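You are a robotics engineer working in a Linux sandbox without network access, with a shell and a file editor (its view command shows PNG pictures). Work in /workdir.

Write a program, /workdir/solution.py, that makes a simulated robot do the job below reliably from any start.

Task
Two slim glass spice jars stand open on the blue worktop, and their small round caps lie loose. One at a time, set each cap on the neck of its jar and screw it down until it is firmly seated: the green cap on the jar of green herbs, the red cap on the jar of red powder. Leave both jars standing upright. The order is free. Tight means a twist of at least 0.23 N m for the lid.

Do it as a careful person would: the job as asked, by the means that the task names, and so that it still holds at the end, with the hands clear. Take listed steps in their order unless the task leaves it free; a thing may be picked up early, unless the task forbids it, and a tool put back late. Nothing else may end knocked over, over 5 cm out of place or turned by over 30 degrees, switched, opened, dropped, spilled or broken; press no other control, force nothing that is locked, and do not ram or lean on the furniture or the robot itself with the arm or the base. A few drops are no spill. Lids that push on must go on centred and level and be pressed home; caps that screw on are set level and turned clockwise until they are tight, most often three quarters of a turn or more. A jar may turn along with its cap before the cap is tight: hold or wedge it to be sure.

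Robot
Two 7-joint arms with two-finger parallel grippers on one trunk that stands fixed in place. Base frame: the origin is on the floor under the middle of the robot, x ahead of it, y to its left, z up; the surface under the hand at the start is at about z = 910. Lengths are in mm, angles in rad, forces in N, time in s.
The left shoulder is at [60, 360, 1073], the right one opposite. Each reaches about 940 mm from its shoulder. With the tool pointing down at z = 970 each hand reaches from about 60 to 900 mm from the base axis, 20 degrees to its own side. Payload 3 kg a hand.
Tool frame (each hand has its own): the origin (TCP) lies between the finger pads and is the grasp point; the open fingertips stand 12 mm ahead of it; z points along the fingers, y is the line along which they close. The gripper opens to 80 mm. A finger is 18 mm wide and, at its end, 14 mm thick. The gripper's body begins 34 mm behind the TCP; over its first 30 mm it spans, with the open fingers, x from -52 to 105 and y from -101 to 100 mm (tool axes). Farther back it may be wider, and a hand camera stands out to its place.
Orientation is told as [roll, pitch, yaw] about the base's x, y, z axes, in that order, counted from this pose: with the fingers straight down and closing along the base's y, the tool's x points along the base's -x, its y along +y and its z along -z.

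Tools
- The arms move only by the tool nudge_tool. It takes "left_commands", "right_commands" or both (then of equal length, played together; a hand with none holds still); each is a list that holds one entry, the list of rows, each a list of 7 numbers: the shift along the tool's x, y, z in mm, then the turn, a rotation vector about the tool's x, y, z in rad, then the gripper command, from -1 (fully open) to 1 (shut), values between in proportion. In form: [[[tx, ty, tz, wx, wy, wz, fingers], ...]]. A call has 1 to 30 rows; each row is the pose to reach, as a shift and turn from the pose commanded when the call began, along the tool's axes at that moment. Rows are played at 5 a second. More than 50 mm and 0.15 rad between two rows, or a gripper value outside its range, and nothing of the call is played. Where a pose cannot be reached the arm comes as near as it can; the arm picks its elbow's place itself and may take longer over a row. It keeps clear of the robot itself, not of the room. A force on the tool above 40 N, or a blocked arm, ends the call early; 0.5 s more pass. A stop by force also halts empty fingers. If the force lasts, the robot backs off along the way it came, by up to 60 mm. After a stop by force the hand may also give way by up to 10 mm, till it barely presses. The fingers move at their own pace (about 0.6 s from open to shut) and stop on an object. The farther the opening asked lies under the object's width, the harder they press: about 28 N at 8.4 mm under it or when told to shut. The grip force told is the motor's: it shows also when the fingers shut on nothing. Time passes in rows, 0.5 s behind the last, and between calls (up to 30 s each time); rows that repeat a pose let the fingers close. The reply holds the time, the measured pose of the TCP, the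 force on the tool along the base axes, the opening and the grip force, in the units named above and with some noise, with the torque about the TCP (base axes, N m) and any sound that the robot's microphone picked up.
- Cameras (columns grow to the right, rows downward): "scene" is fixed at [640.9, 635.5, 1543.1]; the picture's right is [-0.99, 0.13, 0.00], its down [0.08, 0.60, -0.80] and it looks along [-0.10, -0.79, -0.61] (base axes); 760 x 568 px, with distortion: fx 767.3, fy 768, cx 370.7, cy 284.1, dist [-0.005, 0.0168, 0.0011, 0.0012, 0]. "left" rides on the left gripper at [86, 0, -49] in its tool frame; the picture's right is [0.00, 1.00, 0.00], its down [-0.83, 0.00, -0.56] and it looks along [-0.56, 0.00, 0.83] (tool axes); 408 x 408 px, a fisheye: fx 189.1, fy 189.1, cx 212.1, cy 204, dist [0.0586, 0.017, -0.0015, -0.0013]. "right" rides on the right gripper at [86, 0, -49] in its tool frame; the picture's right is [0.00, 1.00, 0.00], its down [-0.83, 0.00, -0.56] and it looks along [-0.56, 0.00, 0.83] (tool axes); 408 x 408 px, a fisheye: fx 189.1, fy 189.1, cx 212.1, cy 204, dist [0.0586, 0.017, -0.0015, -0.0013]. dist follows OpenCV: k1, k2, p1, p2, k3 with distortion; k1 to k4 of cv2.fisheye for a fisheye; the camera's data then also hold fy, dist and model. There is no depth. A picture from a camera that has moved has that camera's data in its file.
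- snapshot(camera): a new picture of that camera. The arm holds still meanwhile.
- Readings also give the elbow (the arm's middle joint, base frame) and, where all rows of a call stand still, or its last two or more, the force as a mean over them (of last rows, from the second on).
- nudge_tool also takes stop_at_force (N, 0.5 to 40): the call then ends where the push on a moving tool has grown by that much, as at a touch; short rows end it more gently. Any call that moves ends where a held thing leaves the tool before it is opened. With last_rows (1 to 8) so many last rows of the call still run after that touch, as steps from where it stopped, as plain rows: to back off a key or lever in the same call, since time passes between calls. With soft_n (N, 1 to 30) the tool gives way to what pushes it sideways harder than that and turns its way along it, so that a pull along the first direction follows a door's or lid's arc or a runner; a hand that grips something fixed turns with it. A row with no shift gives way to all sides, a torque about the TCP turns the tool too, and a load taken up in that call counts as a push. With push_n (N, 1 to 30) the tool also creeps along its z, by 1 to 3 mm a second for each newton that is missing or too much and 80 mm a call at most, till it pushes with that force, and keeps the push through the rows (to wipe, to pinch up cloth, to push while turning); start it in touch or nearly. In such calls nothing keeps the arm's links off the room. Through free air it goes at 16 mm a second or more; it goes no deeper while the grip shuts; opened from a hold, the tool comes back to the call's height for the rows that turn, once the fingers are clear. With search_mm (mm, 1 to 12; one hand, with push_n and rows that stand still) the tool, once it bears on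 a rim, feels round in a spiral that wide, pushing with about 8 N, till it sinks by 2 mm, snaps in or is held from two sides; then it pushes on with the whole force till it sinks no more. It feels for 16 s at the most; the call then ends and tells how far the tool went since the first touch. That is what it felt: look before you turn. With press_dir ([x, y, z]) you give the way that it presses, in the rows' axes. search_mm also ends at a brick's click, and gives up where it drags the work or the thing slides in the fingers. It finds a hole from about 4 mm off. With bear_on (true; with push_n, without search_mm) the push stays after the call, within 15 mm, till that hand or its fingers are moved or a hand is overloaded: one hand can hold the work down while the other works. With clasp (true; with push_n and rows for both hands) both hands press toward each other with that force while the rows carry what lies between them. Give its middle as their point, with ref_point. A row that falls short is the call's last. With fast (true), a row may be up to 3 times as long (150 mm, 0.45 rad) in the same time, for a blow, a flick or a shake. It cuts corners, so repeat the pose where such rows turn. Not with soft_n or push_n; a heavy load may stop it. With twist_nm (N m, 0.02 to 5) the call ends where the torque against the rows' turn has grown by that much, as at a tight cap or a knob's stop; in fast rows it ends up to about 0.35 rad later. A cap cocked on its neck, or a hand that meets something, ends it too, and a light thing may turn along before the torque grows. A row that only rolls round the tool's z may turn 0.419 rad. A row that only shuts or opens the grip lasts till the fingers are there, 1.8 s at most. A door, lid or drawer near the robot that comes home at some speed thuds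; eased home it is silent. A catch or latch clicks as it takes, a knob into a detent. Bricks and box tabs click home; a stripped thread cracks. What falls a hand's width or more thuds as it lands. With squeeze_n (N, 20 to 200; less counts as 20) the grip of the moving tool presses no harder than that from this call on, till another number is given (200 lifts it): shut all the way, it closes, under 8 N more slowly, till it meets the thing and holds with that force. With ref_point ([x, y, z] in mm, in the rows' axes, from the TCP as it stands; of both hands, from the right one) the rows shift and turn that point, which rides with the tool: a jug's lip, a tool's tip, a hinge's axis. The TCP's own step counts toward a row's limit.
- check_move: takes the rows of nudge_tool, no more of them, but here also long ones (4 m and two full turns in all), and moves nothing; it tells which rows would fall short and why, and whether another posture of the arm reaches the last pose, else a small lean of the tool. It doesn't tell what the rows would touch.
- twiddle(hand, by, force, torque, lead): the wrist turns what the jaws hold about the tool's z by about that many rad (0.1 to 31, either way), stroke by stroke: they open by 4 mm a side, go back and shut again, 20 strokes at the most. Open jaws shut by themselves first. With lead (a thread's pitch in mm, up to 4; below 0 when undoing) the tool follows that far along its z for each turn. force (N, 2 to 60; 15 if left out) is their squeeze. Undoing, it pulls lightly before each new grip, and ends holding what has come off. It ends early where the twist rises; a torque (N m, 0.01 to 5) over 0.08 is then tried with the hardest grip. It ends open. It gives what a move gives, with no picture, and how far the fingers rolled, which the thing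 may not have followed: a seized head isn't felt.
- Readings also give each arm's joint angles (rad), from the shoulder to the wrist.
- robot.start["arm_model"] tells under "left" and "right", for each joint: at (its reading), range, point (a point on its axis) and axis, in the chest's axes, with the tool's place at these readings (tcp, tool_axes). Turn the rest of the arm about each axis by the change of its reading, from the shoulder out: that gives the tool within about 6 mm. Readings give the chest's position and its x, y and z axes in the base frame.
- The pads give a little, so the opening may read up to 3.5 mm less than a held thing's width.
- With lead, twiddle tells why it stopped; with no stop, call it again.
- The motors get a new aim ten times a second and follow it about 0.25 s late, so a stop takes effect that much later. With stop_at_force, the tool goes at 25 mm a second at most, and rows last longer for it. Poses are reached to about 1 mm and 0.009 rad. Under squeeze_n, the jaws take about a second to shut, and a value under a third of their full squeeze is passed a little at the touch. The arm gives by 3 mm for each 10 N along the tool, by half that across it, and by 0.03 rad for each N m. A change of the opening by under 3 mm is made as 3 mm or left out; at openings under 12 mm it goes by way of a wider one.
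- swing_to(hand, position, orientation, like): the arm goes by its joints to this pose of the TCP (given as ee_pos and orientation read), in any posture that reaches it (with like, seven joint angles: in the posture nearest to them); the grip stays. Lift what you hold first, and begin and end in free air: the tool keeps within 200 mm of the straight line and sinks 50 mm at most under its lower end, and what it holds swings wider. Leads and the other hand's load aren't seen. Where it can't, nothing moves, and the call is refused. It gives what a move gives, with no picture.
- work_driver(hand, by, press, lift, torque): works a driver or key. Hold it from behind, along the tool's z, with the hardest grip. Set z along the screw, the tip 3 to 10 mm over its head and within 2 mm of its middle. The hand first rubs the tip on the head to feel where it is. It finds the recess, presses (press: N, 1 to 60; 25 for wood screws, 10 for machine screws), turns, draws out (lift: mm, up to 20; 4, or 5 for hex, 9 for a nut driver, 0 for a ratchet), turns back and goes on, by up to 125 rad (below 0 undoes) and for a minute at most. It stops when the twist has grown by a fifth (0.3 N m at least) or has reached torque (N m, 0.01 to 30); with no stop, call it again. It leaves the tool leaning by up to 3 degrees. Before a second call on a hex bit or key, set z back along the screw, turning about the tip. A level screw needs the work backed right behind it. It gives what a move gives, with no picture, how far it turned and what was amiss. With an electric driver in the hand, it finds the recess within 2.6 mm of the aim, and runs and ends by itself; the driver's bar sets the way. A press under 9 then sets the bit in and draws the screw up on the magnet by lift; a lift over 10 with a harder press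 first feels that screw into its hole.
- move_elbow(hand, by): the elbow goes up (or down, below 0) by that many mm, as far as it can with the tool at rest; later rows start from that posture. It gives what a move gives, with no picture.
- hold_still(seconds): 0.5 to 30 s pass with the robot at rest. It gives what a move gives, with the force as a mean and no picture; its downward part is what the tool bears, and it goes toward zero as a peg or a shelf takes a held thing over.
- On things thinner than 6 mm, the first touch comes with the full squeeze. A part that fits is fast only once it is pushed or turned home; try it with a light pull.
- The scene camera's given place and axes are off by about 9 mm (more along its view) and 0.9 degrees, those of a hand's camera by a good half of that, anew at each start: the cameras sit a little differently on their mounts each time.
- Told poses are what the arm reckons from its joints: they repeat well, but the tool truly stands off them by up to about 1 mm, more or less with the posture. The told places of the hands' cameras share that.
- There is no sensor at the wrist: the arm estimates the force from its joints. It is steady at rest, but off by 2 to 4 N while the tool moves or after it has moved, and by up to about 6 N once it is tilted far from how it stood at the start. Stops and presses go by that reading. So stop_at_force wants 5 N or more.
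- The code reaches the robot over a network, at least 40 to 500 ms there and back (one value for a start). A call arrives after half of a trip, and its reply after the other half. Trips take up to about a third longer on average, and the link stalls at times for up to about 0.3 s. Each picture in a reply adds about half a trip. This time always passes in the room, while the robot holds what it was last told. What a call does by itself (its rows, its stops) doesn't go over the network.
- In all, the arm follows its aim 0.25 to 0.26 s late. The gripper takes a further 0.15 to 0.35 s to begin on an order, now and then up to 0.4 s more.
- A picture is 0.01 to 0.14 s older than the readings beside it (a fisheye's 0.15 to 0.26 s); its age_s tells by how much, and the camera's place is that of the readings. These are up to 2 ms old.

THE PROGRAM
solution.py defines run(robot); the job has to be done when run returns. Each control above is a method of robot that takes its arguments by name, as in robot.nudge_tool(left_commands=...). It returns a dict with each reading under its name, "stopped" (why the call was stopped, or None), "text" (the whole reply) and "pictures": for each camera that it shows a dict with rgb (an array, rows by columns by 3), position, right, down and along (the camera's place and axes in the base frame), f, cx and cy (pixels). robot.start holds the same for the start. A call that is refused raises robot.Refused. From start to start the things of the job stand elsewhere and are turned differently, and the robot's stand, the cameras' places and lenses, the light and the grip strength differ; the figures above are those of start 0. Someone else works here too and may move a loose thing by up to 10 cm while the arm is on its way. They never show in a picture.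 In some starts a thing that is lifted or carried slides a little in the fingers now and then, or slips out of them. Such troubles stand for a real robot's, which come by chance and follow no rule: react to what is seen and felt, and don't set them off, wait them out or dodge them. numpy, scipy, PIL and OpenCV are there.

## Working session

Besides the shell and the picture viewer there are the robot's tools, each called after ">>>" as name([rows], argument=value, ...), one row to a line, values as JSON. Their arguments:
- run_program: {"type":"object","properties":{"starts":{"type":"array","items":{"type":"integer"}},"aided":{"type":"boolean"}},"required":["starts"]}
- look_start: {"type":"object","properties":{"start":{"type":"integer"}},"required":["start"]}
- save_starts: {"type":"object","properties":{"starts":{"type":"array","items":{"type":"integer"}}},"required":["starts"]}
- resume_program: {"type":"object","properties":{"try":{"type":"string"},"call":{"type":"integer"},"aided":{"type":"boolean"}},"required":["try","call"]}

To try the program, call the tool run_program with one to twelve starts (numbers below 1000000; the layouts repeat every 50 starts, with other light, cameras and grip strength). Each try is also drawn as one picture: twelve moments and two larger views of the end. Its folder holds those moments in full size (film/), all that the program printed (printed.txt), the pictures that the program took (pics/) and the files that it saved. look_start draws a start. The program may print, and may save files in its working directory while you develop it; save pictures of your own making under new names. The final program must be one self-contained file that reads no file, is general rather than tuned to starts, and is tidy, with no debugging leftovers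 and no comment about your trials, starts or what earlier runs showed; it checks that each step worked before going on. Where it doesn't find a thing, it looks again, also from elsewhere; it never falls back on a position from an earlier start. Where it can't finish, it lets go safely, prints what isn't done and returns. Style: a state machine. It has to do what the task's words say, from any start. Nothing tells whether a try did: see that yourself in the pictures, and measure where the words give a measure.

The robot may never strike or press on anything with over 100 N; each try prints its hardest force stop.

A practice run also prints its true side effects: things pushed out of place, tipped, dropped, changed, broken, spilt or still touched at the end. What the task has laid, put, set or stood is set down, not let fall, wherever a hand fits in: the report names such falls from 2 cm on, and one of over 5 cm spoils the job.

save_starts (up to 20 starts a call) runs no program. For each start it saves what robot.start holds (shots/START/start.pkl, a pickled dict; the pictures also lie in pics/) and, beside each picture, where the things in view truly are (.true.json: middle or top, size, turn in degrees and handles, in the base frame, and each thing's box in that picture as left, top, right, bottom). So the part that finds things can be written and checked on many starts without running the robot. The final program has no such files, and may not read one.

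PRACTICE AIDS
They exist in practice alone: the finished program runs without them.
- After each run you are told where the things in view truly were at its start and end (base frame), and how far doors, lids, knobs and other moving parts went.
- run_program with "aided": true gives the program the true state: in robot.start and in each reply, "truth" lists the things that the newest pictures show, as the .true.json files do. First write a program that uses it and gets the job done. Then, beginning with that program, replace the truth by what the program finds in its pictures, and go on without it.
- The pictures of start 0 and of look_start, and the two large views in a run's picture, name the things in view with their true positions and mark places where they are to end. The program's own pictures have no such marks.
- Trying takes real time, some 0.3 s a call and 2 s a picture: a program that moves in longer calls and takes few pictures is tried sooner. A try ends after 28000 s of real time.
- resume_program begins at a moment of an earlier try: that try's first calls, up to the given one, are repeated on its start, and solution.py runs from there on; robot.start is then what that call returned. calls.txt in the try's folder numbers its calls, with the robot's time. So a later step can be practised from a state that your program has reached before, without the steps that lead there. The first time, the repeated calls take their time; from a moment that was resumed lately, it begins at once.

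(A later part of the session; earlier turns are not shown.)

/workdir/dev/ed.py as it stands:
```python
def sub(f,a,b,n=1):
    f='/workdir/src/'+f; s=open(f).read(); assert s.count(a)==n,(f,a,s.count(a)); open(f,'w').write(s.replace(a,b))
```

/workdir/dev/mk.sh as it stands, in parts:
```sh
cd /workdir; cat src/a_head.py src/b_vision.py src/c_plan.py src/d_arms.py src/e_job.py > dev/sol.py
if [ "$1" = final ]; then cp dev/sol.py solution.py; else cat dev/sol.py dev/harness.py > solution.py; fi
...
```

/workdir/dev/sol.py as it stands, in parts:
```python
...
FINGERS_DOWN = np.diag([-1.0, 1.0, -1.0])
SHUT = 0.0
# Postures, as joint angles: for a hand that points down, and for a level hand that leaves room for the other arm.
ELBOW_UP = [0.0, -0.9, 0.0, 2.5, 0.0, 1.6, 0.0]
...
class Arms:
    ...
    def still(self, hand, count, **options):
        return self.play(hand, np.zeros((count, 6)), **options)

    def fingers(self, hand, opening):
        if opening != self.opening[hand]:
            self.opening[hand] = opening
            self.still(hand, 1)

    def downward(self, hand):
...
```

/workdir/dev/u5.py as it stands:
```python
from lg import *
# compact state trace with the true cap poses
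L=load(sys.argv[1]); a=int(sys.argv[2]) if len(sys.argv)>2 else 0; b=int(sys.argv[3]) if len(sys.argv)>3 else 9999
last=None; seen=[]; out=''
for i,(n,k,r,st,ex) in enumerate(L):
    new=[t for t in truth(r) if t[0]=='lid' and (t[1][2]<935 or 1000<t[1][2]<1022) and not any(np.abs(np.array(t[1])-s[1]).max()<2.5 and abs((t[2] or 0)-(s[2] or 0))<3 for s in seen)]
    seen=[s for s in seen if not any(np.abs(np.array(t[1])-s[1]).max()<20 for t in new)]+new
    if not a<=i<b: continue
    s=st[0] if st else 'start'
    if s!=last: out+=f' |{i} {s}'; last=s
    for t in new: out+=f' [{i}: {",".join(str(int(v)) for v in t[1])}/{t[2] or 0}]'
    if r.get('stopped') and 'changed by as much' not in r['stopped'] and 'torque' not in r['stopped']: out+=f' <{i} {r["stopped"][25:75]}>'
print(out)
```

>>> run_program(starts=[1,36], aided=true)

```text
start 1: the program ran to its end; ended at 622 s after 485 calls; force stops 0; side effects: none; picture: runs/045_start1/film.png
truly, at the start (base frame, mm): spice jar middle [561.0, 24.0, 960.0], turned 161.0 degrees; spice jar middle [669.0, -95.0, 960.0], turned 107.0 degrees; lid middle [468.0, 20.0, 919.0], turned -90.0 degrees; lid middle [468.0, -180.0, 919.0], turned -90.0 degrees; cooker oven dial middle [448.0, 342.0, 857.0], turned to 0.0 degrees (shut 0.0, open 260.0); cooker-side drawer middle [606.0, 80.0, 771.0], slid to 0.0 (shut 0.0, open 380.0); cooker front right knob middle [448.0, 473.0, 857.0], turned to 180.0 degrees (shut 180.0, open 0.0)
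truly, at the end (base frame, mm): spice jar middle [556.0, 27.0, 960.0], turned 165.0 degrees; spice jar middle [669.0, -95.0, 960.0], turned 107.0 degrees; cooker front right knob middle [448.0, 473.0, 857.0], turned to 180.0 degrees (shut 180.0, open 0.0); batter bowl middle [377.0, -711.0, 978.0], turned -66.0 degrees; cooker oven dial middle [448.0, 342.0, 857.0], turned to 0.0 degrees (shut 0.0, open 260.0); lid middle [468.0, -180.0, 919.0], turned -90.0 degrees
truly, parts that move: cooker oven dial turns from 0 (shut) to 260 (open) degrees: 0 at the start, 0 to 0 on the way, 0 at the end; cooker-side drawer slides from 0 (shut) to 380 (open) mm: 0 at the start, 0 to 0 on the way, 0 at the end; cooker front right knob turns from 180 (shut) to 0 (open) degrees: 180 at the start, 180 to 180 on the way, 180 at the end; corner drawer slides from 0 (shut) to 380 (open) mm: 0 at the start, 0 to 0 on the way, 0 at the end; cooker back right knob turns from 180 (shut) to 0 (open) degrees: 180 at the start, 180 to 180 on the way, 180 at the end
body 0 left
   0 0/7 0/0 0/8 0/8 0/8 0/0 0/2 0/0 0/0 0/0 0/0 0/0 0/1 0/0 0/0 0/1 0/0 0/0 0/1 0/0
   1 1/1 1/2 1/1 2/3 0/0 0/0 2/1 1/1 2/2 1/1 1/1 1/1 0/0 3/4 2/1 0/0 0/0 0/0 0/0 0/0
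   2 0/0 4/5 4/4 1/1 0/0 3/2 4/4 0/0 0/0 0/0 1/1 1/1 1/1 0/0 2/2 0/0 1/1 4/4 3/4 0/0
Not done: the green cap isn't screwed on; the red cap isn't screwed on

start 36: the program ran to its end; ended at 616 s after 488 calls; force stops 0; side effects: none; picture: runs/045_start36/film.png
truly, at the start (base frame, mm): spice jar middle [575.0, -106.0, 960.0], turned -142.0 degrees; spice jar middle [477.0, -256.0, 960.0], turned 8.0 degrees; lid middle [570.0, -14.0, 919.0], turned -90.0 degrees; lid middle [570.0, -214.0, 919.0], turned -90.0 degrees; batter bowl middle [427.0, -710.0, 978.0], turned -66.0 degrees
truly, at the end (base frame, mm): spice jar middle [570.0, -103.0, 960.0], turned -147.0 degrees; spice jar middle [477.0, -256.0, 960.0], turned 8.0 degrees; batter bowl middle [427.0, -710.0, 978.0], turned -66.0 degrees; cooker front right knob middle [498.0, 473.0, 857.0], turned to 180.0 degrees (shut 180.0, open 0.0); cooker oven dial middle [498.0, 342.0, 857.0], turned to 0.0 degrees (shut 0.0, open 260.0); cooker back right knob middle [498.0, 604.0, 857.0], turned to 180.0 degrees (shut 180.0, open 0.0); lid middle [570.0, -214.0, 919.0], turned -90.0 degrees
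truly, parts that move: cooker-side drawer slides from 0 (shut) to 380 (open) mm: 0 at the start, 0 to 0 on the way, 0 at the end; cooker oven dial turns from 0 (shut) to 260 (open) degrees: 0 at the start, 0 to 0 on the way, 0 at the end; cooker front right knob turns from 180 (shut) to 0 (open) degrees: 180 at the start, 180 to 180 on the way, 180 at the end; corner drawer slides from 0 (shut) to 380 (open) mm: 0 at the start, 0 to 0 on the way, 0 at the end; cooker back right knob turns from 180 (shut) to 0 (open) degrees: 180 at the start, 180 to 180 on the way, 180 at the end
body 0 left
   0 0/8 0/0 0/0 0/0 0/0 0/1 0/8 0/8 0/8 0/1 0/7 0/1 0/0 0/1 0/1 0/0 0/0 0/7 0/0 0/0
   1 1/1 0/0 0/0 0/0 2/3 1/1 1/1 0/0 1/1 0/0 2/3 0/0 0/0 1/1 1/1 1/1 2/3 0/0 0/0 0/0
   2 4/4 1/1 0/0 0/0 1/1 1/1 0/0 1/1 3/3 0/0 1/1 0/0 3/3 0/0 0/0 0/0 4/4 1/1 3/2 1/1
Not done: the green cap isn't screwed on; the red cap isn't screwed on
```

```bash
cd /workdir/dev && cat > /tmp/e.py <<'EOF'
from ed import sub
sub('d_arms.py','''        if opening != self.opening[hand]:
            self.opening[hand] = opening
            self.still(hand, 1)
''','''        """Shuts or opens; out of a grip by a crack at first, lest the thing cling to a pad and be dragged along."""
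        if opening == self.opening[hand]:
            return
        crack = [min(self.width(hand) + CRACK, opening)] if self.opening[hand] == SHUT else []
        for width in crack + [opening]:
            self.opening[hand] = width
            self.still(hand, 1)
''')
sub('d_arms.py','''SHUT = 0.0
''','''SHUT, CRACK = 0.0, 4.0
''')
EOF
PYTHONPATH=. python /tmp/e.py && sh mk.sh && awk 'length>120' sol.py; cat t_fault.py; cat t_edge.py t_flip.py
```

```text
1364 solution.py
# fault injection
import random
_left={'take':1,'hold_jar':1,'fetch_cap':1}; _caps=random.sample(['rim','cocked','drop','rim'],3)
def _move(job,thing,where):
    if _left[where]>0 and random.random()<.6:
        _left[where]-=1; d=random.choice([12,20,35,70])*heading(np.array(random.uniform(0,6.28)))[:2]
        print('FAULT moved',where,tuple(thing),d.round(),'at call',len(job.arms.robot.log)); job.scene.put(thing,job.scene[thing]+d)
_take,_hold,_fetch,_set,_screw=Job.take,Job.hold_jar,Job.fetch_cap,Job.set_on,Job.screw
def take(self,hand,thing,grip): _move(self,thing,'take'); return _take(self,hand,thing,grip)
def hold_jar(self): _move(self,self.jar,'hold_jar'); return _hold(self)
def fetch_cap(self): _move(self,random.choice(list(self.scene.index)),'fetch_cap'); return _fetch(self)
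def set_on(self):
    if not _caps: return _set(self)
    f=_caps.pop(); colour,hand,grip=self.step[:3]; a=self.arms; on_rim=self.taken_at.pads[2]+RIM-TABLE
    d=heading(np.array(random.uniform(0,6.28)))[:2]*{'rim':random.uniform(3,9),'cocked':0,'drop':random.uniform(0,12)}[f]
    lean=random.uniform(.12,.3) if f=='cocked' else 0.
    print('FAULT',f,colour,d.round(1),round(lean,2),'at call',len(a.robot.log))
    a.go(hand,at(grip,self.aim+d,on_rim+14)._replace(lean=lean),5.)
    if f!='drop': a.height(hand,on_rim-18,2.,stop_at_force=5)
    a.fingers(hand,80.); a.fingers(hand,SHUT) if f=='drop' else None
    self.taken_at=None
    raise Trouble('injected')
_turn=Job.turn
def turn(self,*a):
    r=_turn(self,*a); print('  turn %.2f %s z %.1f'%(*r,self.arms.pose(self.turner).pads[2]),end=''); return r
Job.take,Job.hold_jar,Job.fetch_cap,Job.set_on,Job.turn=take,hold_jar,fetch_cap,set_on,turn
# fault injection: stand each cap on its edge first, go on until both are fetched again
import random
_done=set(); _got=[0]
_fetch=Job.fetch_cap
def _f(self):
    colour,hand,grip=self.step[:3]; cap=Thing('cap',colour); a=self.arms
    if _got[0]>=2:
        nxt=_fetch(self); print('fetched',nxt.__name__)
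        if nxt.__name__=='turn_over': return nxt
        raise SystemExit
    if len(_done)>_got[0]:
        nxt=_fetch(self); print('fetched',nxt.__name__)
        if nxt.__name__=='turn_over': return nxt
        _got[0]+=1
        if _got[0]>=2: raise SystemExit
        return self.recover
    P=Planner(self.scene,[]); place=self.scene[cap]
    ways=[(h,g) for _,h,g in P.grips(cap,place,[(0.44,TABLE+14)])]
    random.shuffle(ways)
    for h,g in ways:
        spots=[s for s in P.spots if P.elbow_room(s,P.others(cap))>random.choice([30,120]) and s[0]<700 and all(P.can_end(h,at(g,s,TABLE+30)._replace(lean=l),P.others(cap)) and in_reach(h,at(g,s,TABLE+30)._replace(lean=l),10) for l in (.44,0,-.87))]
        if spots: break
    spot=random.choice(spots); _done.add(len(_done))
    a.park(other(h)); a.opening[h]=SPAN; a.travel(h,at(g,place,TRAVEL_Z)); self.take(h,cap,g)
    a.height(h,CARRY_Z); a.go(h,at(g,spot,CARRY_Z)); a.go(h,at(g,spot,TABLE+50)); a.go(h,at(g,spot,TABLE+45)._replace(lean=-.87))
    self.set_down(h,TABLE+18); print('EDGE at',spot,round(np.degrees(g.facing))%180)
    a.height(h,TRAVEL_Z)
    return self.recover
_f.__name__='fetch_cap'; Job.fetch_cap=_f
_run=run
def run(robot):
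    try: _run(robot)
    except SystemExit: pass
_n = [0]
def _ud(self, place):
    _n[0] += 1
    if _n[0] > 1: raise SystemExit
    return True
View.upside_down = _ud
_run = run
def run(robot):
    try: _run(robot)
    except SystemExit: pass
```

>>> run_program(starts=[202,209,210,212,213,214,215,219,222,227,231,232])

```text
start 202: the program ran to its end; ended at 547 s after 349 calls; force stops 0; side effects: none; picture: runs/046_start202/film.png
truly, at the start (base frame, mm): spice jar middle [703.0, -282.0, 960.0], turned 54.0 degrees; spice jar middle [855.0, -414.0, 960.0], turned -2.0 degrees; lid middle [620.0, -106.0, 919.0], turned -90.0 degrees; lid middle [620.0, -306.0, 919.0], turned -90.0 degrees; batter bowl middle [477.0, -761.0, 978.0], turned -66.0 degrees
truly, at the end (base frame, mm): spice jar middle [703.0, -283.0, 960.0], turned 56.0 degrees; spice jar middle [857.0, -416.0, 960.0], turned -15.0 degrees; cooker front right knob middle [548.0, 423.0, 857.0], turned to 180.0 degrees (shut 180.0, open 0.0); cooker back right knob middle [548.0, 554.0, 857.0], turned to 180.0 degrees (shut 180.0, open 0.0); batter bowl middle [477.0, -761.0, 978.0], turned -66.0 degrees; cooker oven dial middle [548.0, 292.0, 857.0], turned to 0.0 degrees (shut 0.0, open 260.0); lid middle [703.0, -283.0, 1004.0], turned -2.0 degrees
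truly, parts that move: cooker oven dial turns from 0 (shut) to 260 (open) degrees: 0 at the start, 0 to 0 on the way, 0 at the end; cooker-side drawer slides from 0 (shut) to 380 (open) mm: 0 at the start, 0 to 0 on the way, 0 at the end; cooker front right knob turns from 180 (shut) to 0 (open) degrees: 180 at the start, 180 to 180 on the way, 180 at the end; cooker back right knob turns from 180 (shut) to 0 (open) degrees: 180 at the start, 180 to 180 on the way, 180 at the end; corner drawer slides from 0 (shut) to 380 (open) mm: 0 at the start, 0 to 0 on the way, 0 at the end
shift: the red jar doesn't hang straight in the fingers
shift: the red jar has slid in the fingers
Both caps are on tight.

start 209: the program ran to its end; ended at 712 s after 383 calls; force stops 0; side effects: none; picture: runs/046_start209/film.png
truly, at the start (base frame, mm): spice jar middle [754.0, -1.0, 960.0], turned -175.0 degrees; spice jar middle [687.0, -29.0, 960.0], turned -95.0 degrees; lid middle [520.0, 133.0, 919.0], turned -90.0 degrees; lid middle [520.0, -67.0, 919.0], turned -90.0 degrees; cooker oven dial middle [448.0, 342.0, 857.0], turned to 0.0 degrees (shut 0.0, open 260.0); red canister lid middle [950.0, -387.0, 1065.0], turned -90.0 degrees; cooker front right knob middle [448.0, 473.0, 857.0], turned to 180.0 degrees (shut 180.0, open 0.0); corner drawer middle [605.0, -285.0, 770.0], slid to 0.0 (shut 0.0, open 380.0); red canister middle [950.0, -387.0, 990.0], turned -90.0 degrees
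truly, at the end (base frame, mm): spice jar middle [743.0, 15.0, 960.0], turned 180.0 degrees; spice jar middle [687.0, -27.0, 960.0], turned -106.0 degrees; cooker front right knob middle [448.0, 473.0, 857.0], turned to 180.0 degrees (shut 180.0, open 0.0); batter bowl middle [377.0, -711.0, 978.0], turned -66.0 degrees; cooker oven dial middle [448.0, 342.0, 857.0], turned to 0.0 degrees (shut 0.0, open 260.0)
truly, parts that move: cooker oven dial turns from 0 (shut) to 260 (open) degrees: 0 at the start, 0 to 0 on the way, 0 at the end; cooker front right knob turns from 180 (shut) to 0 (open) degrees: 180 at the start, 180 to 180 on the way, 180 at the end; corner drawer slides from 0 (shut) to 380 (open) mm: 0 at the start, 0 to 0 on the way, 0 at the end; cooker-side drawer slides from 0 (shut) to 380 (open) mm: 0 at the start, 0 to 0 on the way, 0 at the end; cooker back right knob turns from 180 (shut) to 0 (open) degrees: 180 at the start, 180 to 180 on the way, 180 at the end
shift: the green jar has slid in the fingers
shift: the green jar has slid in the fingers
shift: the green jar has slid in the fingers
shift: the green jar has slid in the fingers
shift: the green jar has slid in the fingers
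Both caps are on tight.

start 210: the program ran to its end; ended at 477 s after 253 calls; force stops 0; side effects: none; picture: runs/046_start210/film.png
truly, at the start (base frame, mm): spice jar middle [761.0, -133.0, 960.0], turned 35.0 degrees; spice jar middle [760.0, -237.0, 960.0], turned 90.0 degrees; lid middle [635.0, 20.0, 919.0], turned -90.0 degrees; lid middle [635.0, -180.0, 919.0], turned -90.0 degrees; cooker oven dial middle [498.0, 342.0, 857.0], turned to 0.0 degrees (shut 0.0, open 260.0); cooker-side drawer middle [656.0, 80.0, 771.0], slid to 0.0 (shut 0.0, open 380.0); corner drawer middle [655.0, -285.0, 770.0], slid to 0.0 (shut 0.0, open 380.0)
truly, at the end (base frame, mm): spice jar middle [761.0, -134.0, 960.0], turned 33.0 degrees; spice jar middle [760.0, -236.0, 960.0], turned 88.0 degrees; batter bowl middle [427.0, -711.0, 978.0], turned -66.0 degrees; cooker front right knob middle [498.0, 473.0, 857.0], turned to 180.0 degrees (shut 180.0, open 0.0); cooker oven dial middle [498.0, 342.0, 857.0], turned to 0.0 degrees (shut 0.0, open 260.0); cooker back right knob middle [498.0, 604.0, 857.0], turned to 180.0 degrees (shut 180.0, open 0.0)
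truly, parts that move: cooker oven dial turns from 0 (shut) to 260 (open) degrees: 0 at the start, 0 to 0 on the way, 0 at the end; cooker-side drawer slides from 0 (shut) to 380 (open) mm: 0 at the start, 0 to 0 on the way, 0 at the end; corner drawer slides from 0 (shut) to 380 (open) mm: 0 at the start, 0 to 0 on the way, 0 at the end; cooker front right knob turns from 180 (shut) to 0 (open) degrees: 180 at the start, 180 to 180 on the way, 180 at the end; cooker back right knob turns from 180 (shut) to 0 (open) degrees: 180 at the start, 180 to 180 on the way, 180 at the end
Both caps are on tight.

start 212: the program ran to its end; ended at 602 s after 309 calls; force stops 0; side effects: none; picture: runs/046_start212/film.png
truly, at the start (base frame, mm): spice jar middle [895.0, -245.0, 960.0], turned 135.0 degrees; spice jar middle [639.0, -345.0, 960.0], turned 22.0 degrees; lid middle [661.0, -230.0, 919.0], turned -90.0 degrees; lid middle [661.0, -30.0, 919.0], turned -90.0 degrees; batter bowl middle [477.0, -760.0, 978.0], turned -66.0 degrees
truly, at the end (base frame, mm): spice jar middle [899.0, -244.0, 960.0], turned 130.0 degrees; spice jar middle [640.0, -346.0, 960.0], turned 19.0 degrees; lid middle [640.0, -346.0, 1004.0], turned 9.0 degrees; cooker front right knob middle [548.0, 423.0, 857.0], turned to 180.0 degrees (shut 180.0, open 0.0); cooker back right knob middle [548.0, 555.0, 857.0], turned to 180.0 degrees (shut 180.0, open 0.0); batter bowl middle [477.0, -760.0, 978.0], turned -66.0 degrees; cooker oven dial middle [548.0, 292.0, 857.0], turned to 0.0 degrees (shut 0.0, open 260.0)
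truly, parts that move: cooker oven dial turns from 0 (shut) to 260 (open) degrees: 0 at the start, 0 to 0 on the way, 0 at the end; cooker-side drawer slides from 0 (shut) to 380 (open) mm: 0 at the start, 0 to 0 on the way, 0 at the end; cooker front right knob turns from 180 (shut) to 0 (open) degrees: 180 at the start, 180 to 180 on the way, 180 at the end; cooker back right knob turns from 180 (shut) to 0 (open) degrees: 180 at the start, 180 to 180 on the way, 180 at the end; corner drawer slides from 0 (shut) to 380 (open) mm: 0 at the start, 0 to 0 on the way, 0 at the end
shift: the green jar has slid in the fingers
Both caps are on tight.

start 213: the program ran to its end; ended at 477 s after 291 calls; force stops 0; side effects: none; picture: runs/046_start213/film.png
truly, at the start (base frame, mm): spice jar middle [623.0, -105.0, 960.0], turned 52.0 degrees; spice jar middle [686.0, -216.0, 960.0], turned -152.0 degrees; lid middle [620.0, -243.0, 919.0], turned -90.0 degrees; lid middle [620.0, -43.0, 919.0], turned -90.0 degrees
truly, at the end (base frame, mm): spice jar middle [642.0, -134.0, 960.0], turned 50.0 degrees; spice jar middle [687.0, -214.0, 960.0], turned -148.0 degrees; batter bowl middle [477.0, -710.0, 978.0], turned -66.0 degrees; cooker front right knob middle [548.0, 473.0, 857.0], turned to 180.0 degrees (shut 180.0, open 0.0); cooker oven dial middle [548.0, 342.0, 857.0], turned to 0.0 degrees (shut 0.0, open 260.0); baking sheet middle [151.0, -699.0, 915.0], turned -90.0 degrees; cooker back right knob middle [548.0, 604.0, 857.0], turned to 180.0 degrees (shut 180.0, open 0.0)
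truly, parts that move: cooker oven dial turns from 0 (shut) to 260 (open) degrees: 0 at the start, 0 to 0 on the way, 0 at the end; cooker-side drawer slides from 0 (shut) to 380 (open) mm: 0 at the start, 0 to 0 on the way, 0 at the end; cooker front right knob turns from 180 (shut) to 0 (open) degrees: 180 at the start, 180 to 180 on the way, 180 at the end; cooker back right knob turns from 180 (shut) to 0 (open) degrees: 180 at the start, 180 to 180 on the way, 180 at the end; corner drawer slides from 0 (shut) to 380 (open) mm: 0 at the start, 0 to 0 on the way, 0 at the end
shift: the red jar has slid in the fingers
Both caps are on tight.

start 214: the program ran to its end; ended at 434 s after 268 calls; force stops 0; side effects: none; picture: runs/046_start214/film.png
truly, at the start (base frame, mm): spice jar middle [751.0, -265.0, 960.0], turned -8.0 degrees; spice jar middle [696.0, -518.0, 960.0], turned -121.0 degrees; lid middle [570.0, -29.0, 919.0], turned -90.0 degrees; batter bowl middle [427.0, -711.0, 978.0], turned -66.0 degrees; lid middle [570.0, -229.0, 919.0], turned -90.0 degrees
truly, at the end (base frame, mm): spice jar middle [751.0, -263.0, 960.0], turned -9.0 degrees; spice jar middle [696.0, -520.0, 960.0], turned -124.0 degrees; batter bowl middle [427.0, -711.0, 978.0], turned -66.0 degrees; cooker front right knob middle [498.0, 473.0, 857.0], turned to 180.0 degrees (shut 180.0, open 0.0); cooker oven dial middle [498.0, 342.0, 857.0], turned to 0.0 degrees (shut 0.0, open 260.0); lid middle [696.0, -520.0, 1004.0], turned -3.0 degrees
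truly, parts that move: cooker-side drawer slides from 0 (shut) to 380 (open) mm: 0 at the start, 0 to 0 on the way, 0 at the end; cooker oven dial turns from 0 (shut) to 260 (open) degrees: 0 at the start, 0 to 0 on the way, 0 at the end; cooker front right knob turns from 180 (shut) to 0 (open) degrees: 180 at the start, 180 to 180 on the way, 180 at the end; corner drawer slides from 0 (shut) to 380 (open) mm: 0 at the start, 0 to 0 on the way, 0 at the end; cooker back right knob turns from 180 (shut) to 0 (open) degrees: 180 at the start, 180 to 180 on the way, 180 at the end; microwave power dial turns from -60 (shut) to 60 (open) degrees: 60 at the start, 60 to 60 on the way, 60 at the end; microwave timer dial turns from 0 (shut) to 270 (open) degrees: 0 at the start, 0 to 0 on the way, 0 at the end; microwave door turns from 0 (shut) to 92 (open) degrees: 0 at the start, 0 to 0 on the way, 0 at the end
Both caps are on tight.

start 215: the program ran to its end; ended at 431 s after 242 calls; force stops 0; side effects: none; picture: runs/046_start215/film.png
truly, at the start (base frame, mm): spice jar middle [504.0, -297.0, 960.0], turned 61.0 degrees; spice jar middle [660.0, -346.0, 960.0], turned -137.0 degrees; lid middle [516.0, -30.0, 919.0], turned -90.0 degrees; lid middle [516.0, -230.0, 919.0], turned -90.0 degrees; batter bowl middle [427.0, -760.0, 978.0], turned -66.0 degrees; cooker-side drawer middle [655.0, 30.0, 771.0], slid to 0.0 (shut 0.0, open 380.0); cooker oven dial middle [498.0, 292.0, 857.0], turned to 0.0 degrees (shut 0.0, open 260.0)
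truly, at the end (base frame, mm): spice jar middle [505.0, -295.0, 960.0], turned 53.0 degrees; spice jar middle [661.0, -345.0, 960.0], turned -142.0 degrees; lid middle [505.0, -295.0, 1004.0], turned -8.0 degrees; cooker front right knob middle [498.0, 423.0, 857.0], turned to 180.0 degrees (shut 180.0, open 0.0); lid middle [661.0, -345.0, 1004.0], turned -5.0 degrees; cooker back right knob middle [498.0, 554.0, 857.0], turned to 180.0 degrees (shut 180.0, open 0.0); cooker oven dial middle [498.0, 292.0, 857.0], turned to 0.0 degrees (shut 0.0, open 260.0); batter bowl middle [427.0, -760.0, 978.0], turned -66.0 degrees
truly, parts that move: cooker-side drawer slides from 0 (shut) to 380 (open) mm: 0 at the start, 0 to 0 on the way, 0 at the end; cooker oven dial turns from 0 (shut) to 260 (open) degrees: 0 at the start, 0 to 0 on the way, 0 at the end; cooker front right knob turns from 180 (shut) to 0 (open) degrees: 180 at the start, 180 to 180 on the way, 180 at the end; cooker back right knob turns from 180 (shut) to 0 (open) degrees: 180 at the start, 180 to 180 on the way, 180 at the end; corner drawer slides from 0 (shut) to 380 (open) mm: 0 at the start, 0 to 0 on the way, 0 at the end
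Both caps are on tight.

start 219: the program ran to its end; ended at 396 s after 219 calls; force stops 0; side effects: none; picture: runs/046_start219/film.png
truly, at the start (base frame, mm): spice jar middle [658.0, 3.0, 960.0], turned -121.0 degrees; spice jar middle [723.0, -264.0, 960.0], turned -174.0 degrees; lid middle [442.0, 20.0, 919.0], turned -90.0 degrees; red canister lid middle [872.0, -500.0, 1065.0], turned -90.0 degrees; lid middle [442.0, -180.0, 919.0], turned -90.0 degrees; red canister middle [872.0, -500.0, 990.0], turned -90.0 degrees; cooker oven dial middle [448.0, 342.0, 857.0], turned to 0.0 degrees (shut 0.0, open 260.0)
truly, at the end (base frame, mm): spice jar middle [655.0, 5.0, 960.0], turned -127.0 degrees; spice jar middle [722.0, -262.0, 960.0], turned 178.0 degrees; cooker front right knob middle [448.0, 473.0, 857.0], turned to 180.0 degrees (shut 180.0, open 0.0); batter bowl middle [377.0, -710.0, 978.0], turned -66.0 degrees; cooker oven dial middle [448.0, 342.0, 857.0], turned to 0.0 degrees (shut 0.0, open 260.0)
truly, parts that move: cooker oven dial turns from 0 (shut) to 260 (open) degrees: 0 at the start, 0 to 0 on the way, 0 at the end; cooker front right knob turns from 180 (shut) to 0 (open) degrees: 180 at the start, 180 to 180 on the way, 180 at the end; cooker back right knob turns from 180 (shut) to 0 (open) degrees: 180 at the start, 180 to 180 on the way, 180 at the end; cooker-side drawer slides from 0 (shut) to 380 (open) mm: 0 at the start, 0 to 0 on the way, 0 at the end; corner drawer slides from 0 (shut) to 380 (open) mm: 0 at the start, 0 to 0 on the way, 0 at the end
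Both caps are on tight.

start 222: the program ran to its end; ended at 381 s after 199 calls; force stops 0; side effects: none; picture: runs/046_start222/film.png
truly, at the start (base frame, mm): spice jar middle [615.0, -27.0, 960.0], turned -178.0 degrees; spice jar middle [584.0, -318.0, 960.0], turned 50.0 degrees; lid middle [520.0, 91.0, 919.0], turned -90.0 degrees; lid middle [520.0, -109.0, 919.0], turned -90.0 degrees; cooker oven dial middle [448.0, 292.0, 857.0], turned to 0.0 degrees (shut 0.0, open 260.0); cooker-side drawer middle [605.0, 30.0, 771.0], slid to 0.0 (shut 0.0, open 380.0); cooker front right knob middle [448.0, 423.0, 857.0], turned to 180.0 degrees (shut 180.0, open 0.0)
truly, at the end (base frame, mm): spice jar middle [614.0, -26.0, 960.0], turned 176.0 degrees; spice jar middle [584.0, -318.0, 960.0], turned 46.0 degrees; lid middle [584.0, -318.0, 1005.0], turned 4.0 degrees; cooker front right knob middle [448.0, 423.0, 857.0], turned to 180.0 degrees (shut 180.0, open 0.0); cooker back right knob middle [448.0, 554.0, 857.0], turned to 180.0 degrees (shut 180.0, open 0.0); cooker oven dial middle [448.0, 292.0, 857.0], turned to 0.0 degrees (shut 0.0, open 260.0); batter bowl middle [377.0, -760.0, 978.0], turned -66.0 degrees
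truly, parts that move: cooker oven dial turns from 0 (shut) to 260 (open) degrees: 0 at the start, 0 to 0 on the way, 0 at the end; cooker-side drawer slides from 0 (shut) to 380 (open) mm: 0 at the start, 0 to 0 on the way, 0 at the end; cooker front right knob turns from 180 (shut) to 0 (open) degrees: 180 at the start, 180 to 180 on the way, 180 at the end; cooker back right knob turns from 180 (shut) to 0 (open) degrees: 180 at the start, 180 to 180 on the way, 180 at the end; corner drawer slides from 0 (shut) to 380 (open) mm: 0 at the start, 0 to 0 on the way, 0 at the end; cooker back left knob turns from 180 (shut) to 0 (open) degrees: 180 at the start, 180 to 180 on the way, 180 at the end
Both caps are on tight.

start 227: the program ran to its end; ended at 410 s after 227 calls; force stops 0; side effects: none; picture: runs/046_start227/film.png
truly, at the start (base frame, mm): spice jar middle [483.0, -185.0, 960.0], turned -132.0 degrees; spice jar middle [602.0, -328.0, 960.0], turned -86.0 degrees; lid middle [409.0, 20.0, 919.0], turned -90.0 degrees; lid middle [409.0, -180.0, 919.0], turned -90.0 degrees; batter bowl middle [377.0, -710.0, 978.0], turned -66.0 degrees; corner drawer middle [605.0, -285.0, 770.0], slid to 0.0 (shut 0.0, open 380.0)
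truly, at the end (base frame, mm): spice jar middle [482.0, -184.0, 960.0], turned -137.0 degrees; spice jar middle [600.0, -326.0, 960.0], turned -87.0 degrees; lid middle [600.0, -326.0, 1004.0], turned -1.0 degrees; lid middle [482.0, -184.0, 1004.0], turned -5.0 degrees; cooker front right knob middle [448.0, 473.0, 857.0], turned to 180.0 degrees (shut 180.0, open 0.0); batter bowl middle [377.0, -710.0, 978.0], turned -66.0 degrees; cooker oven dial middle [448.0, 342.0, 857.0], turned to 0.0 degrees (shut 0.0, open 260.0); cooker back right knob middle [448.0, 604.0, 857.0], turned to 180.0 degrees (shut 180.0, open 0.0)
truly, parts that move: corner drawer slides from 0 (shut) to 380 (open) mm: 0 at the start, 0 to 0 on the way, 0 at the end; cooker-side drawer slides from 0 (shut) to 380 (open) mm: 0 at the start, 0 to 0 on the way, 0 at the end; cooker oven dial turns from 0 (shut) to 260 (open) degrees: 0 at the start, 0 to 0 on the way, 0 at the end; cooker front right knob turns from 180 (shut) to 0 (open) degrees: 180 at the start, 180 to 180 on the way, 180 at the end; cooker back right knob turns from 180 (shut) to 0 (open) degrees: 180 at the start, 180 to 180 on the way, 180 at the end
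Both caps are on tight.

start 231: the program ran to its end; ended at 1782 s after 866 calls; force stops 0; side effects: spice tipped; spice was pushed out of place; picture: runs/046_start231/film.png
truly, at the start (base frame, mm): spice jar middle [777.0, 3.0, 960.0], turned -116.0 degrees; spice jar middle [809.0, -84.0, 960.0], turned -106.0 degrees; lid middle [570.0, 74.0, 919.0], turned -90.0 degrees; lid middle [570.0, -126.0, 919.0], turned -90.0 degrees; cooker oven dial middle [498.0, 292.0, 857.0], turned to 0.0 degrees (shut 0.0, open 260.0); cooker front right knob middle [498.0, 423.0, 857.0], turned to 180.0 degrees (shut 180.0, open 0.0); cooker-side drawer middle [655.0, 30.0, 771.0], slid to 0.0 (shut 0.0, open 380.0)
truly, at the end (base frame, mm): spice jar middle [770.0, 99.0, 960.0], turned -118.0 degrees; spice jar middle [699.0, -223.0, 932.0], turned -28.0 degrees; lid middle [531.0, -440.0, 919.0], turned -90.0 degrees; cooker front right knob middle [498.0, 423.0, 857.0], turned to 180.0 degrees (shut 180.0, open 0.0); cooker back right knob middle [498.0, 554.0, 857.0], turned to 180.0 degrees (shut 180.0, open 0.0); cooker oven dial middle [498.0, 292.0, 857.0], turned to 0.0 degrees (shut 0.0, open 260.0); batter bowl middle [427.0, -761.0, 978.0], turned -66.0 degrees
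truly, parts that move: cooker oven dial turns from 0 (shut) to 260 (open) degrees: 0 at the start, 0 to 0 on the way, 0 at the end; cooker front right knob turns from 180 (shut) to 0 (open) degrees: 180 at the start, 180 to 180 on the way, 180 at the end; cooker-side drawer slides from 0 (shut) to 380 (open) mm: 0 at the start, 0 to 0 on the way, 0 at the end; cooker back right knob turns from 180 (shut) to 0 (open) degrees: 180 at the start, 180 to 180 on the way, 180 at the end; corner drawer slides from 0 (shut) to 380 (open) mm: 0 at the start, 0 to 0 on the way, 0 at the end
shift: the red jar doesn't hang straight in the fingers
shift: the red jar doesn't show where it should
shift: the right hand missed the neck: its opening is 0.0
shift: the red jar doesn't show where it should
shift: the right hand missed the neck: its opening is 0.0
shift: the red jar doesn't show where it should
shift: the right hand missed the neck: its opening is 0.0
shift: the red jar doesn't show where it should
shift: the right hand missed the neck: its opening is 0.0
shift: the red jar doesn't show where it should
shift: the left hand missed the neck: its opening is 0.0
shift: the red jar doesn't show where it should
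shift: the right hand missed the neck: its opening is 0.0
shift: the right hand missed the neck: its opening is 0.0
shift: the right hand missed the neck: its opening is 0.0
shift: the red jar doesn't show where it should
shift: the red jar doesn't show where it should
shift: the red jar doesn't show where it should
shift: the red jar doesn't show where it should
shift: the red jar doesn't show where it should
shift: the red jar doesn't show where it should
shift: the red jar doesn't show where it should
shift: the red jar doesn't show where it should
shift: the red jar doesn't show where it should
choose: no way found to get at the jars and caps
Not done: the red cap isn't screwed on; the green jar isn't back in its place; the red jar isn't back in its place

start 232: the program ran to its end; ended at 592 s after 306 calls; force stops 0; side effects: none; picture: runs/046_start232/film.png
truly, at the start (base frame, mm): spice jar middle [761.0, -48.0, 960.0], turned 30.0 degrees; spice jar middle [726.0, -286.0, 960.0], turned -121.0 degrees; lid middle [612.0, -230.0, 919.0], turned -90.0 degrees; lid middle [612.0, -30.0, 919.0], turned -90.0 degrees; cooker oven dial middle [498.0, 292.0, 857.0], turned to 0.0 degrees (shut 0.0, open 260.0); corner drawer middle [655.0, -335.0, 770.0], slid to 0.0 (shut 0.0, open 380.0); cooker front right knob middle [498.0, 423.0, 857.0], turned to 180.0 degrees (shut 180.0, open 0.0)
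truly, at the end (base frame, mm): spice jar middle [727.0, -64.0, 960.0], turned 31.0 degrees; spice jar middle [725.0, -289.0, 960.0], turned -131.0 degrees; cooker front right knob middle [498.0, 423.0, 857.0], turned to 180.0 degrees (shut 180.0, open 0.0); cooker back right knob middle [498.0, 554.0, 857.0], turned to 180.0 degrees (shut 180.0, open 0.0); cooker oven dial middle [498.0, 292.0, 857.0], turned to 0.0 degrees (shut 0.0, open 260.0); batter bowl middle [427.0, -761.0, 978.0], turned -66.0 degrees
truly, parts that move: cooker oven dial turns from 0 (shut) to 260 (open) degrees: 0 at the start, 0 to 0 on the way, 0 at the end; corner drawer slides from 0 (shut) to 380 (open) mm: 0 at the start, 0 to 0 on the way, 0 at the end; cooker front right knob turns from 180 (shut) to 0 (open) degrees: 180 at the start, 180 to 180 on the way, 180 at the end; cooker-side drawer slides from 0 (shut) to 380 (open) mm: 0 at the start, 0 to 0 on the way, 0 at the end; cooker back right knob turns from 180 (shut) to 0 (open) degrees: 180 at the start, 180 to 180 on the way, 180 at the end
shift: the red jar has slid in the fingers
shift: the green jar doesn't hang straight in the fingers
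Both caps are on tight.
```

```bash
cd /workdir/dev && python u5.py 046_start231 | cut -c1-700; python lg.py 046_start231 16 50 | cut -c1-230
```

```text
 |0 start |1 survey |16 shift |39 recover |41 survey |62 shift |67 recover |69 survey |90 shift |97 recover |101 survey |122 shift |126 recover |128 survey |142 shift |149 recover |154 survey |175 shift |179 recover |182 survey |203 shift |227 fetch_cap |244 set_on |249 hold_jar |259 screw |289 release |299 shift |306 recover |310 survey |331 shift |335 recover |338 survey |359 shift |368 recover |373 survey |394 shift |401 recover |404 survey |425 shift |434 recover |438 survey |452 shift |458 recover |460 survey |474 shift |482 recover |486 survey |507 shift |514 recover |518 survey |539 shift |547 recover |551 survey |572 shift |576 recover |578 survey |599 shift |603 recover |606 survey 
   STEP Shift(thing=Thing(kind='jar', colour='red'), hand='right', grip=Pose(pads=([ 808.5901717 ,  -83.80711368, 1002.        ]), facing=(4.1887902047863905), lean=0.61), path=[([ 650., -260.])])
16 shift/travel/go r t39 [ 808.   -86.5 1093.2] F [1. 2. 0.] w 60.1   
17 shift/look PIC r 
18 shift/take/go r t42 [ 807.4  -85.6 1044.9] F [0. 2. 1.] w 60.1   
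19 shift/take/confirm/look PIC r 
20 shift/take/go r t44 [ 806.4  -85.5 1017. ] F [1. 2. 2.] w 60.1   
21 shift/take/go r t45 [ 806.6  -86.4 1005. ] F [-0.  1.  1.] w 60.1   
22 shift/take/go r t46 [ 807.3  -85.  1005.2] F [ 0.  2. -0.] w 60.1   
23 shift/take/grip/fingers r t48 [ 807.3  -85.2 1005.4] F [2. 2. 2.] w 32.5   
24 shift/carry/hang PIC r 
25 shift/carry/height r t49 [ 807.1  -85.3 1009.2] F [ 2.  2. -1.] w 32.5   
26 shift/carry/go r t51 [ 787.8 -107.3 1011.1] F [ 1.  4. -2.] w 32.5   
27 shift/carry/hang PIC r 
28 shift/carry/go r t52 [ 767.7 -129.4 1011.7] F [1. 0. 3.] w 32.2   
29 shift/carry/hang PIC r 
30 shift/carry/go r t54 [ 748.5 -150.5 1011.9] F [1. 5. 4.] w 32.2   
31 shift/carry/hang PIC r 
32 shift/carry/go r t55 [ 728.6 -172.6 1011.8] F [5. 4. 8.] w 32.2   
33 shift/carry/hang PIC r 
34 shift/carry/go r t57 [ 708.4 -198.  1010.2] F [3. 1. 6.] w 32.2   
35 shift/carry/hang PIC r 
36 shift/set_down/height r t58 [ 707.7 -197.9 1010.3] F [1. 1. 1.] w 32.2 row 3 (right hand): touch as   
37 shift/set_down/fingers r t60 [ 707.5 -197.1 1010.3] F [1. 1. 0.] w 36.1   
38 shift/set_down/fingers r t61 [ 707.5 -197.1 1010.3] F [1. 1. 0.] w 60.3   
39 recover/clear_hands/park/travel/height r t62 [ 707.2 -197.  1062.1] F [-0.  0.  2.] w 60.3   
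40 recover/clear_hands/park/travel/go r t65 [ 330.9 -430.8 1202. ] F [2. 3. 2.] w 60.3   
41 survey/travel/go l t68 [ 550.    70.1 1172.8] F [ 1.  0. -1.] w 80.1   
42 survey PIC l 
43 survey/travel/go l t72 [ 550.    70.  1174.1] F [ 0.  0. -0.] w 80.1   
44 survey PIC l 
45 survey/travel/go l t76 [ 549.7   69.7 1173.7] F [ 1.  0. -0.] w 80.1   
46 survey PIC l 
47 survey/park/travel/go l t79 [ 439.5  250.  1188.3] F [0. 0. 0.] w 80.1   
48 survey/park/travel/go l t82 [ 329.6  430.6 1204.1] F [ 1. -0. -1.] w 80.1   
49 survey/travel/go r t84 [ 600.5 -220.3 1173.8] F [2. 3. 2.] w 60.3   
```

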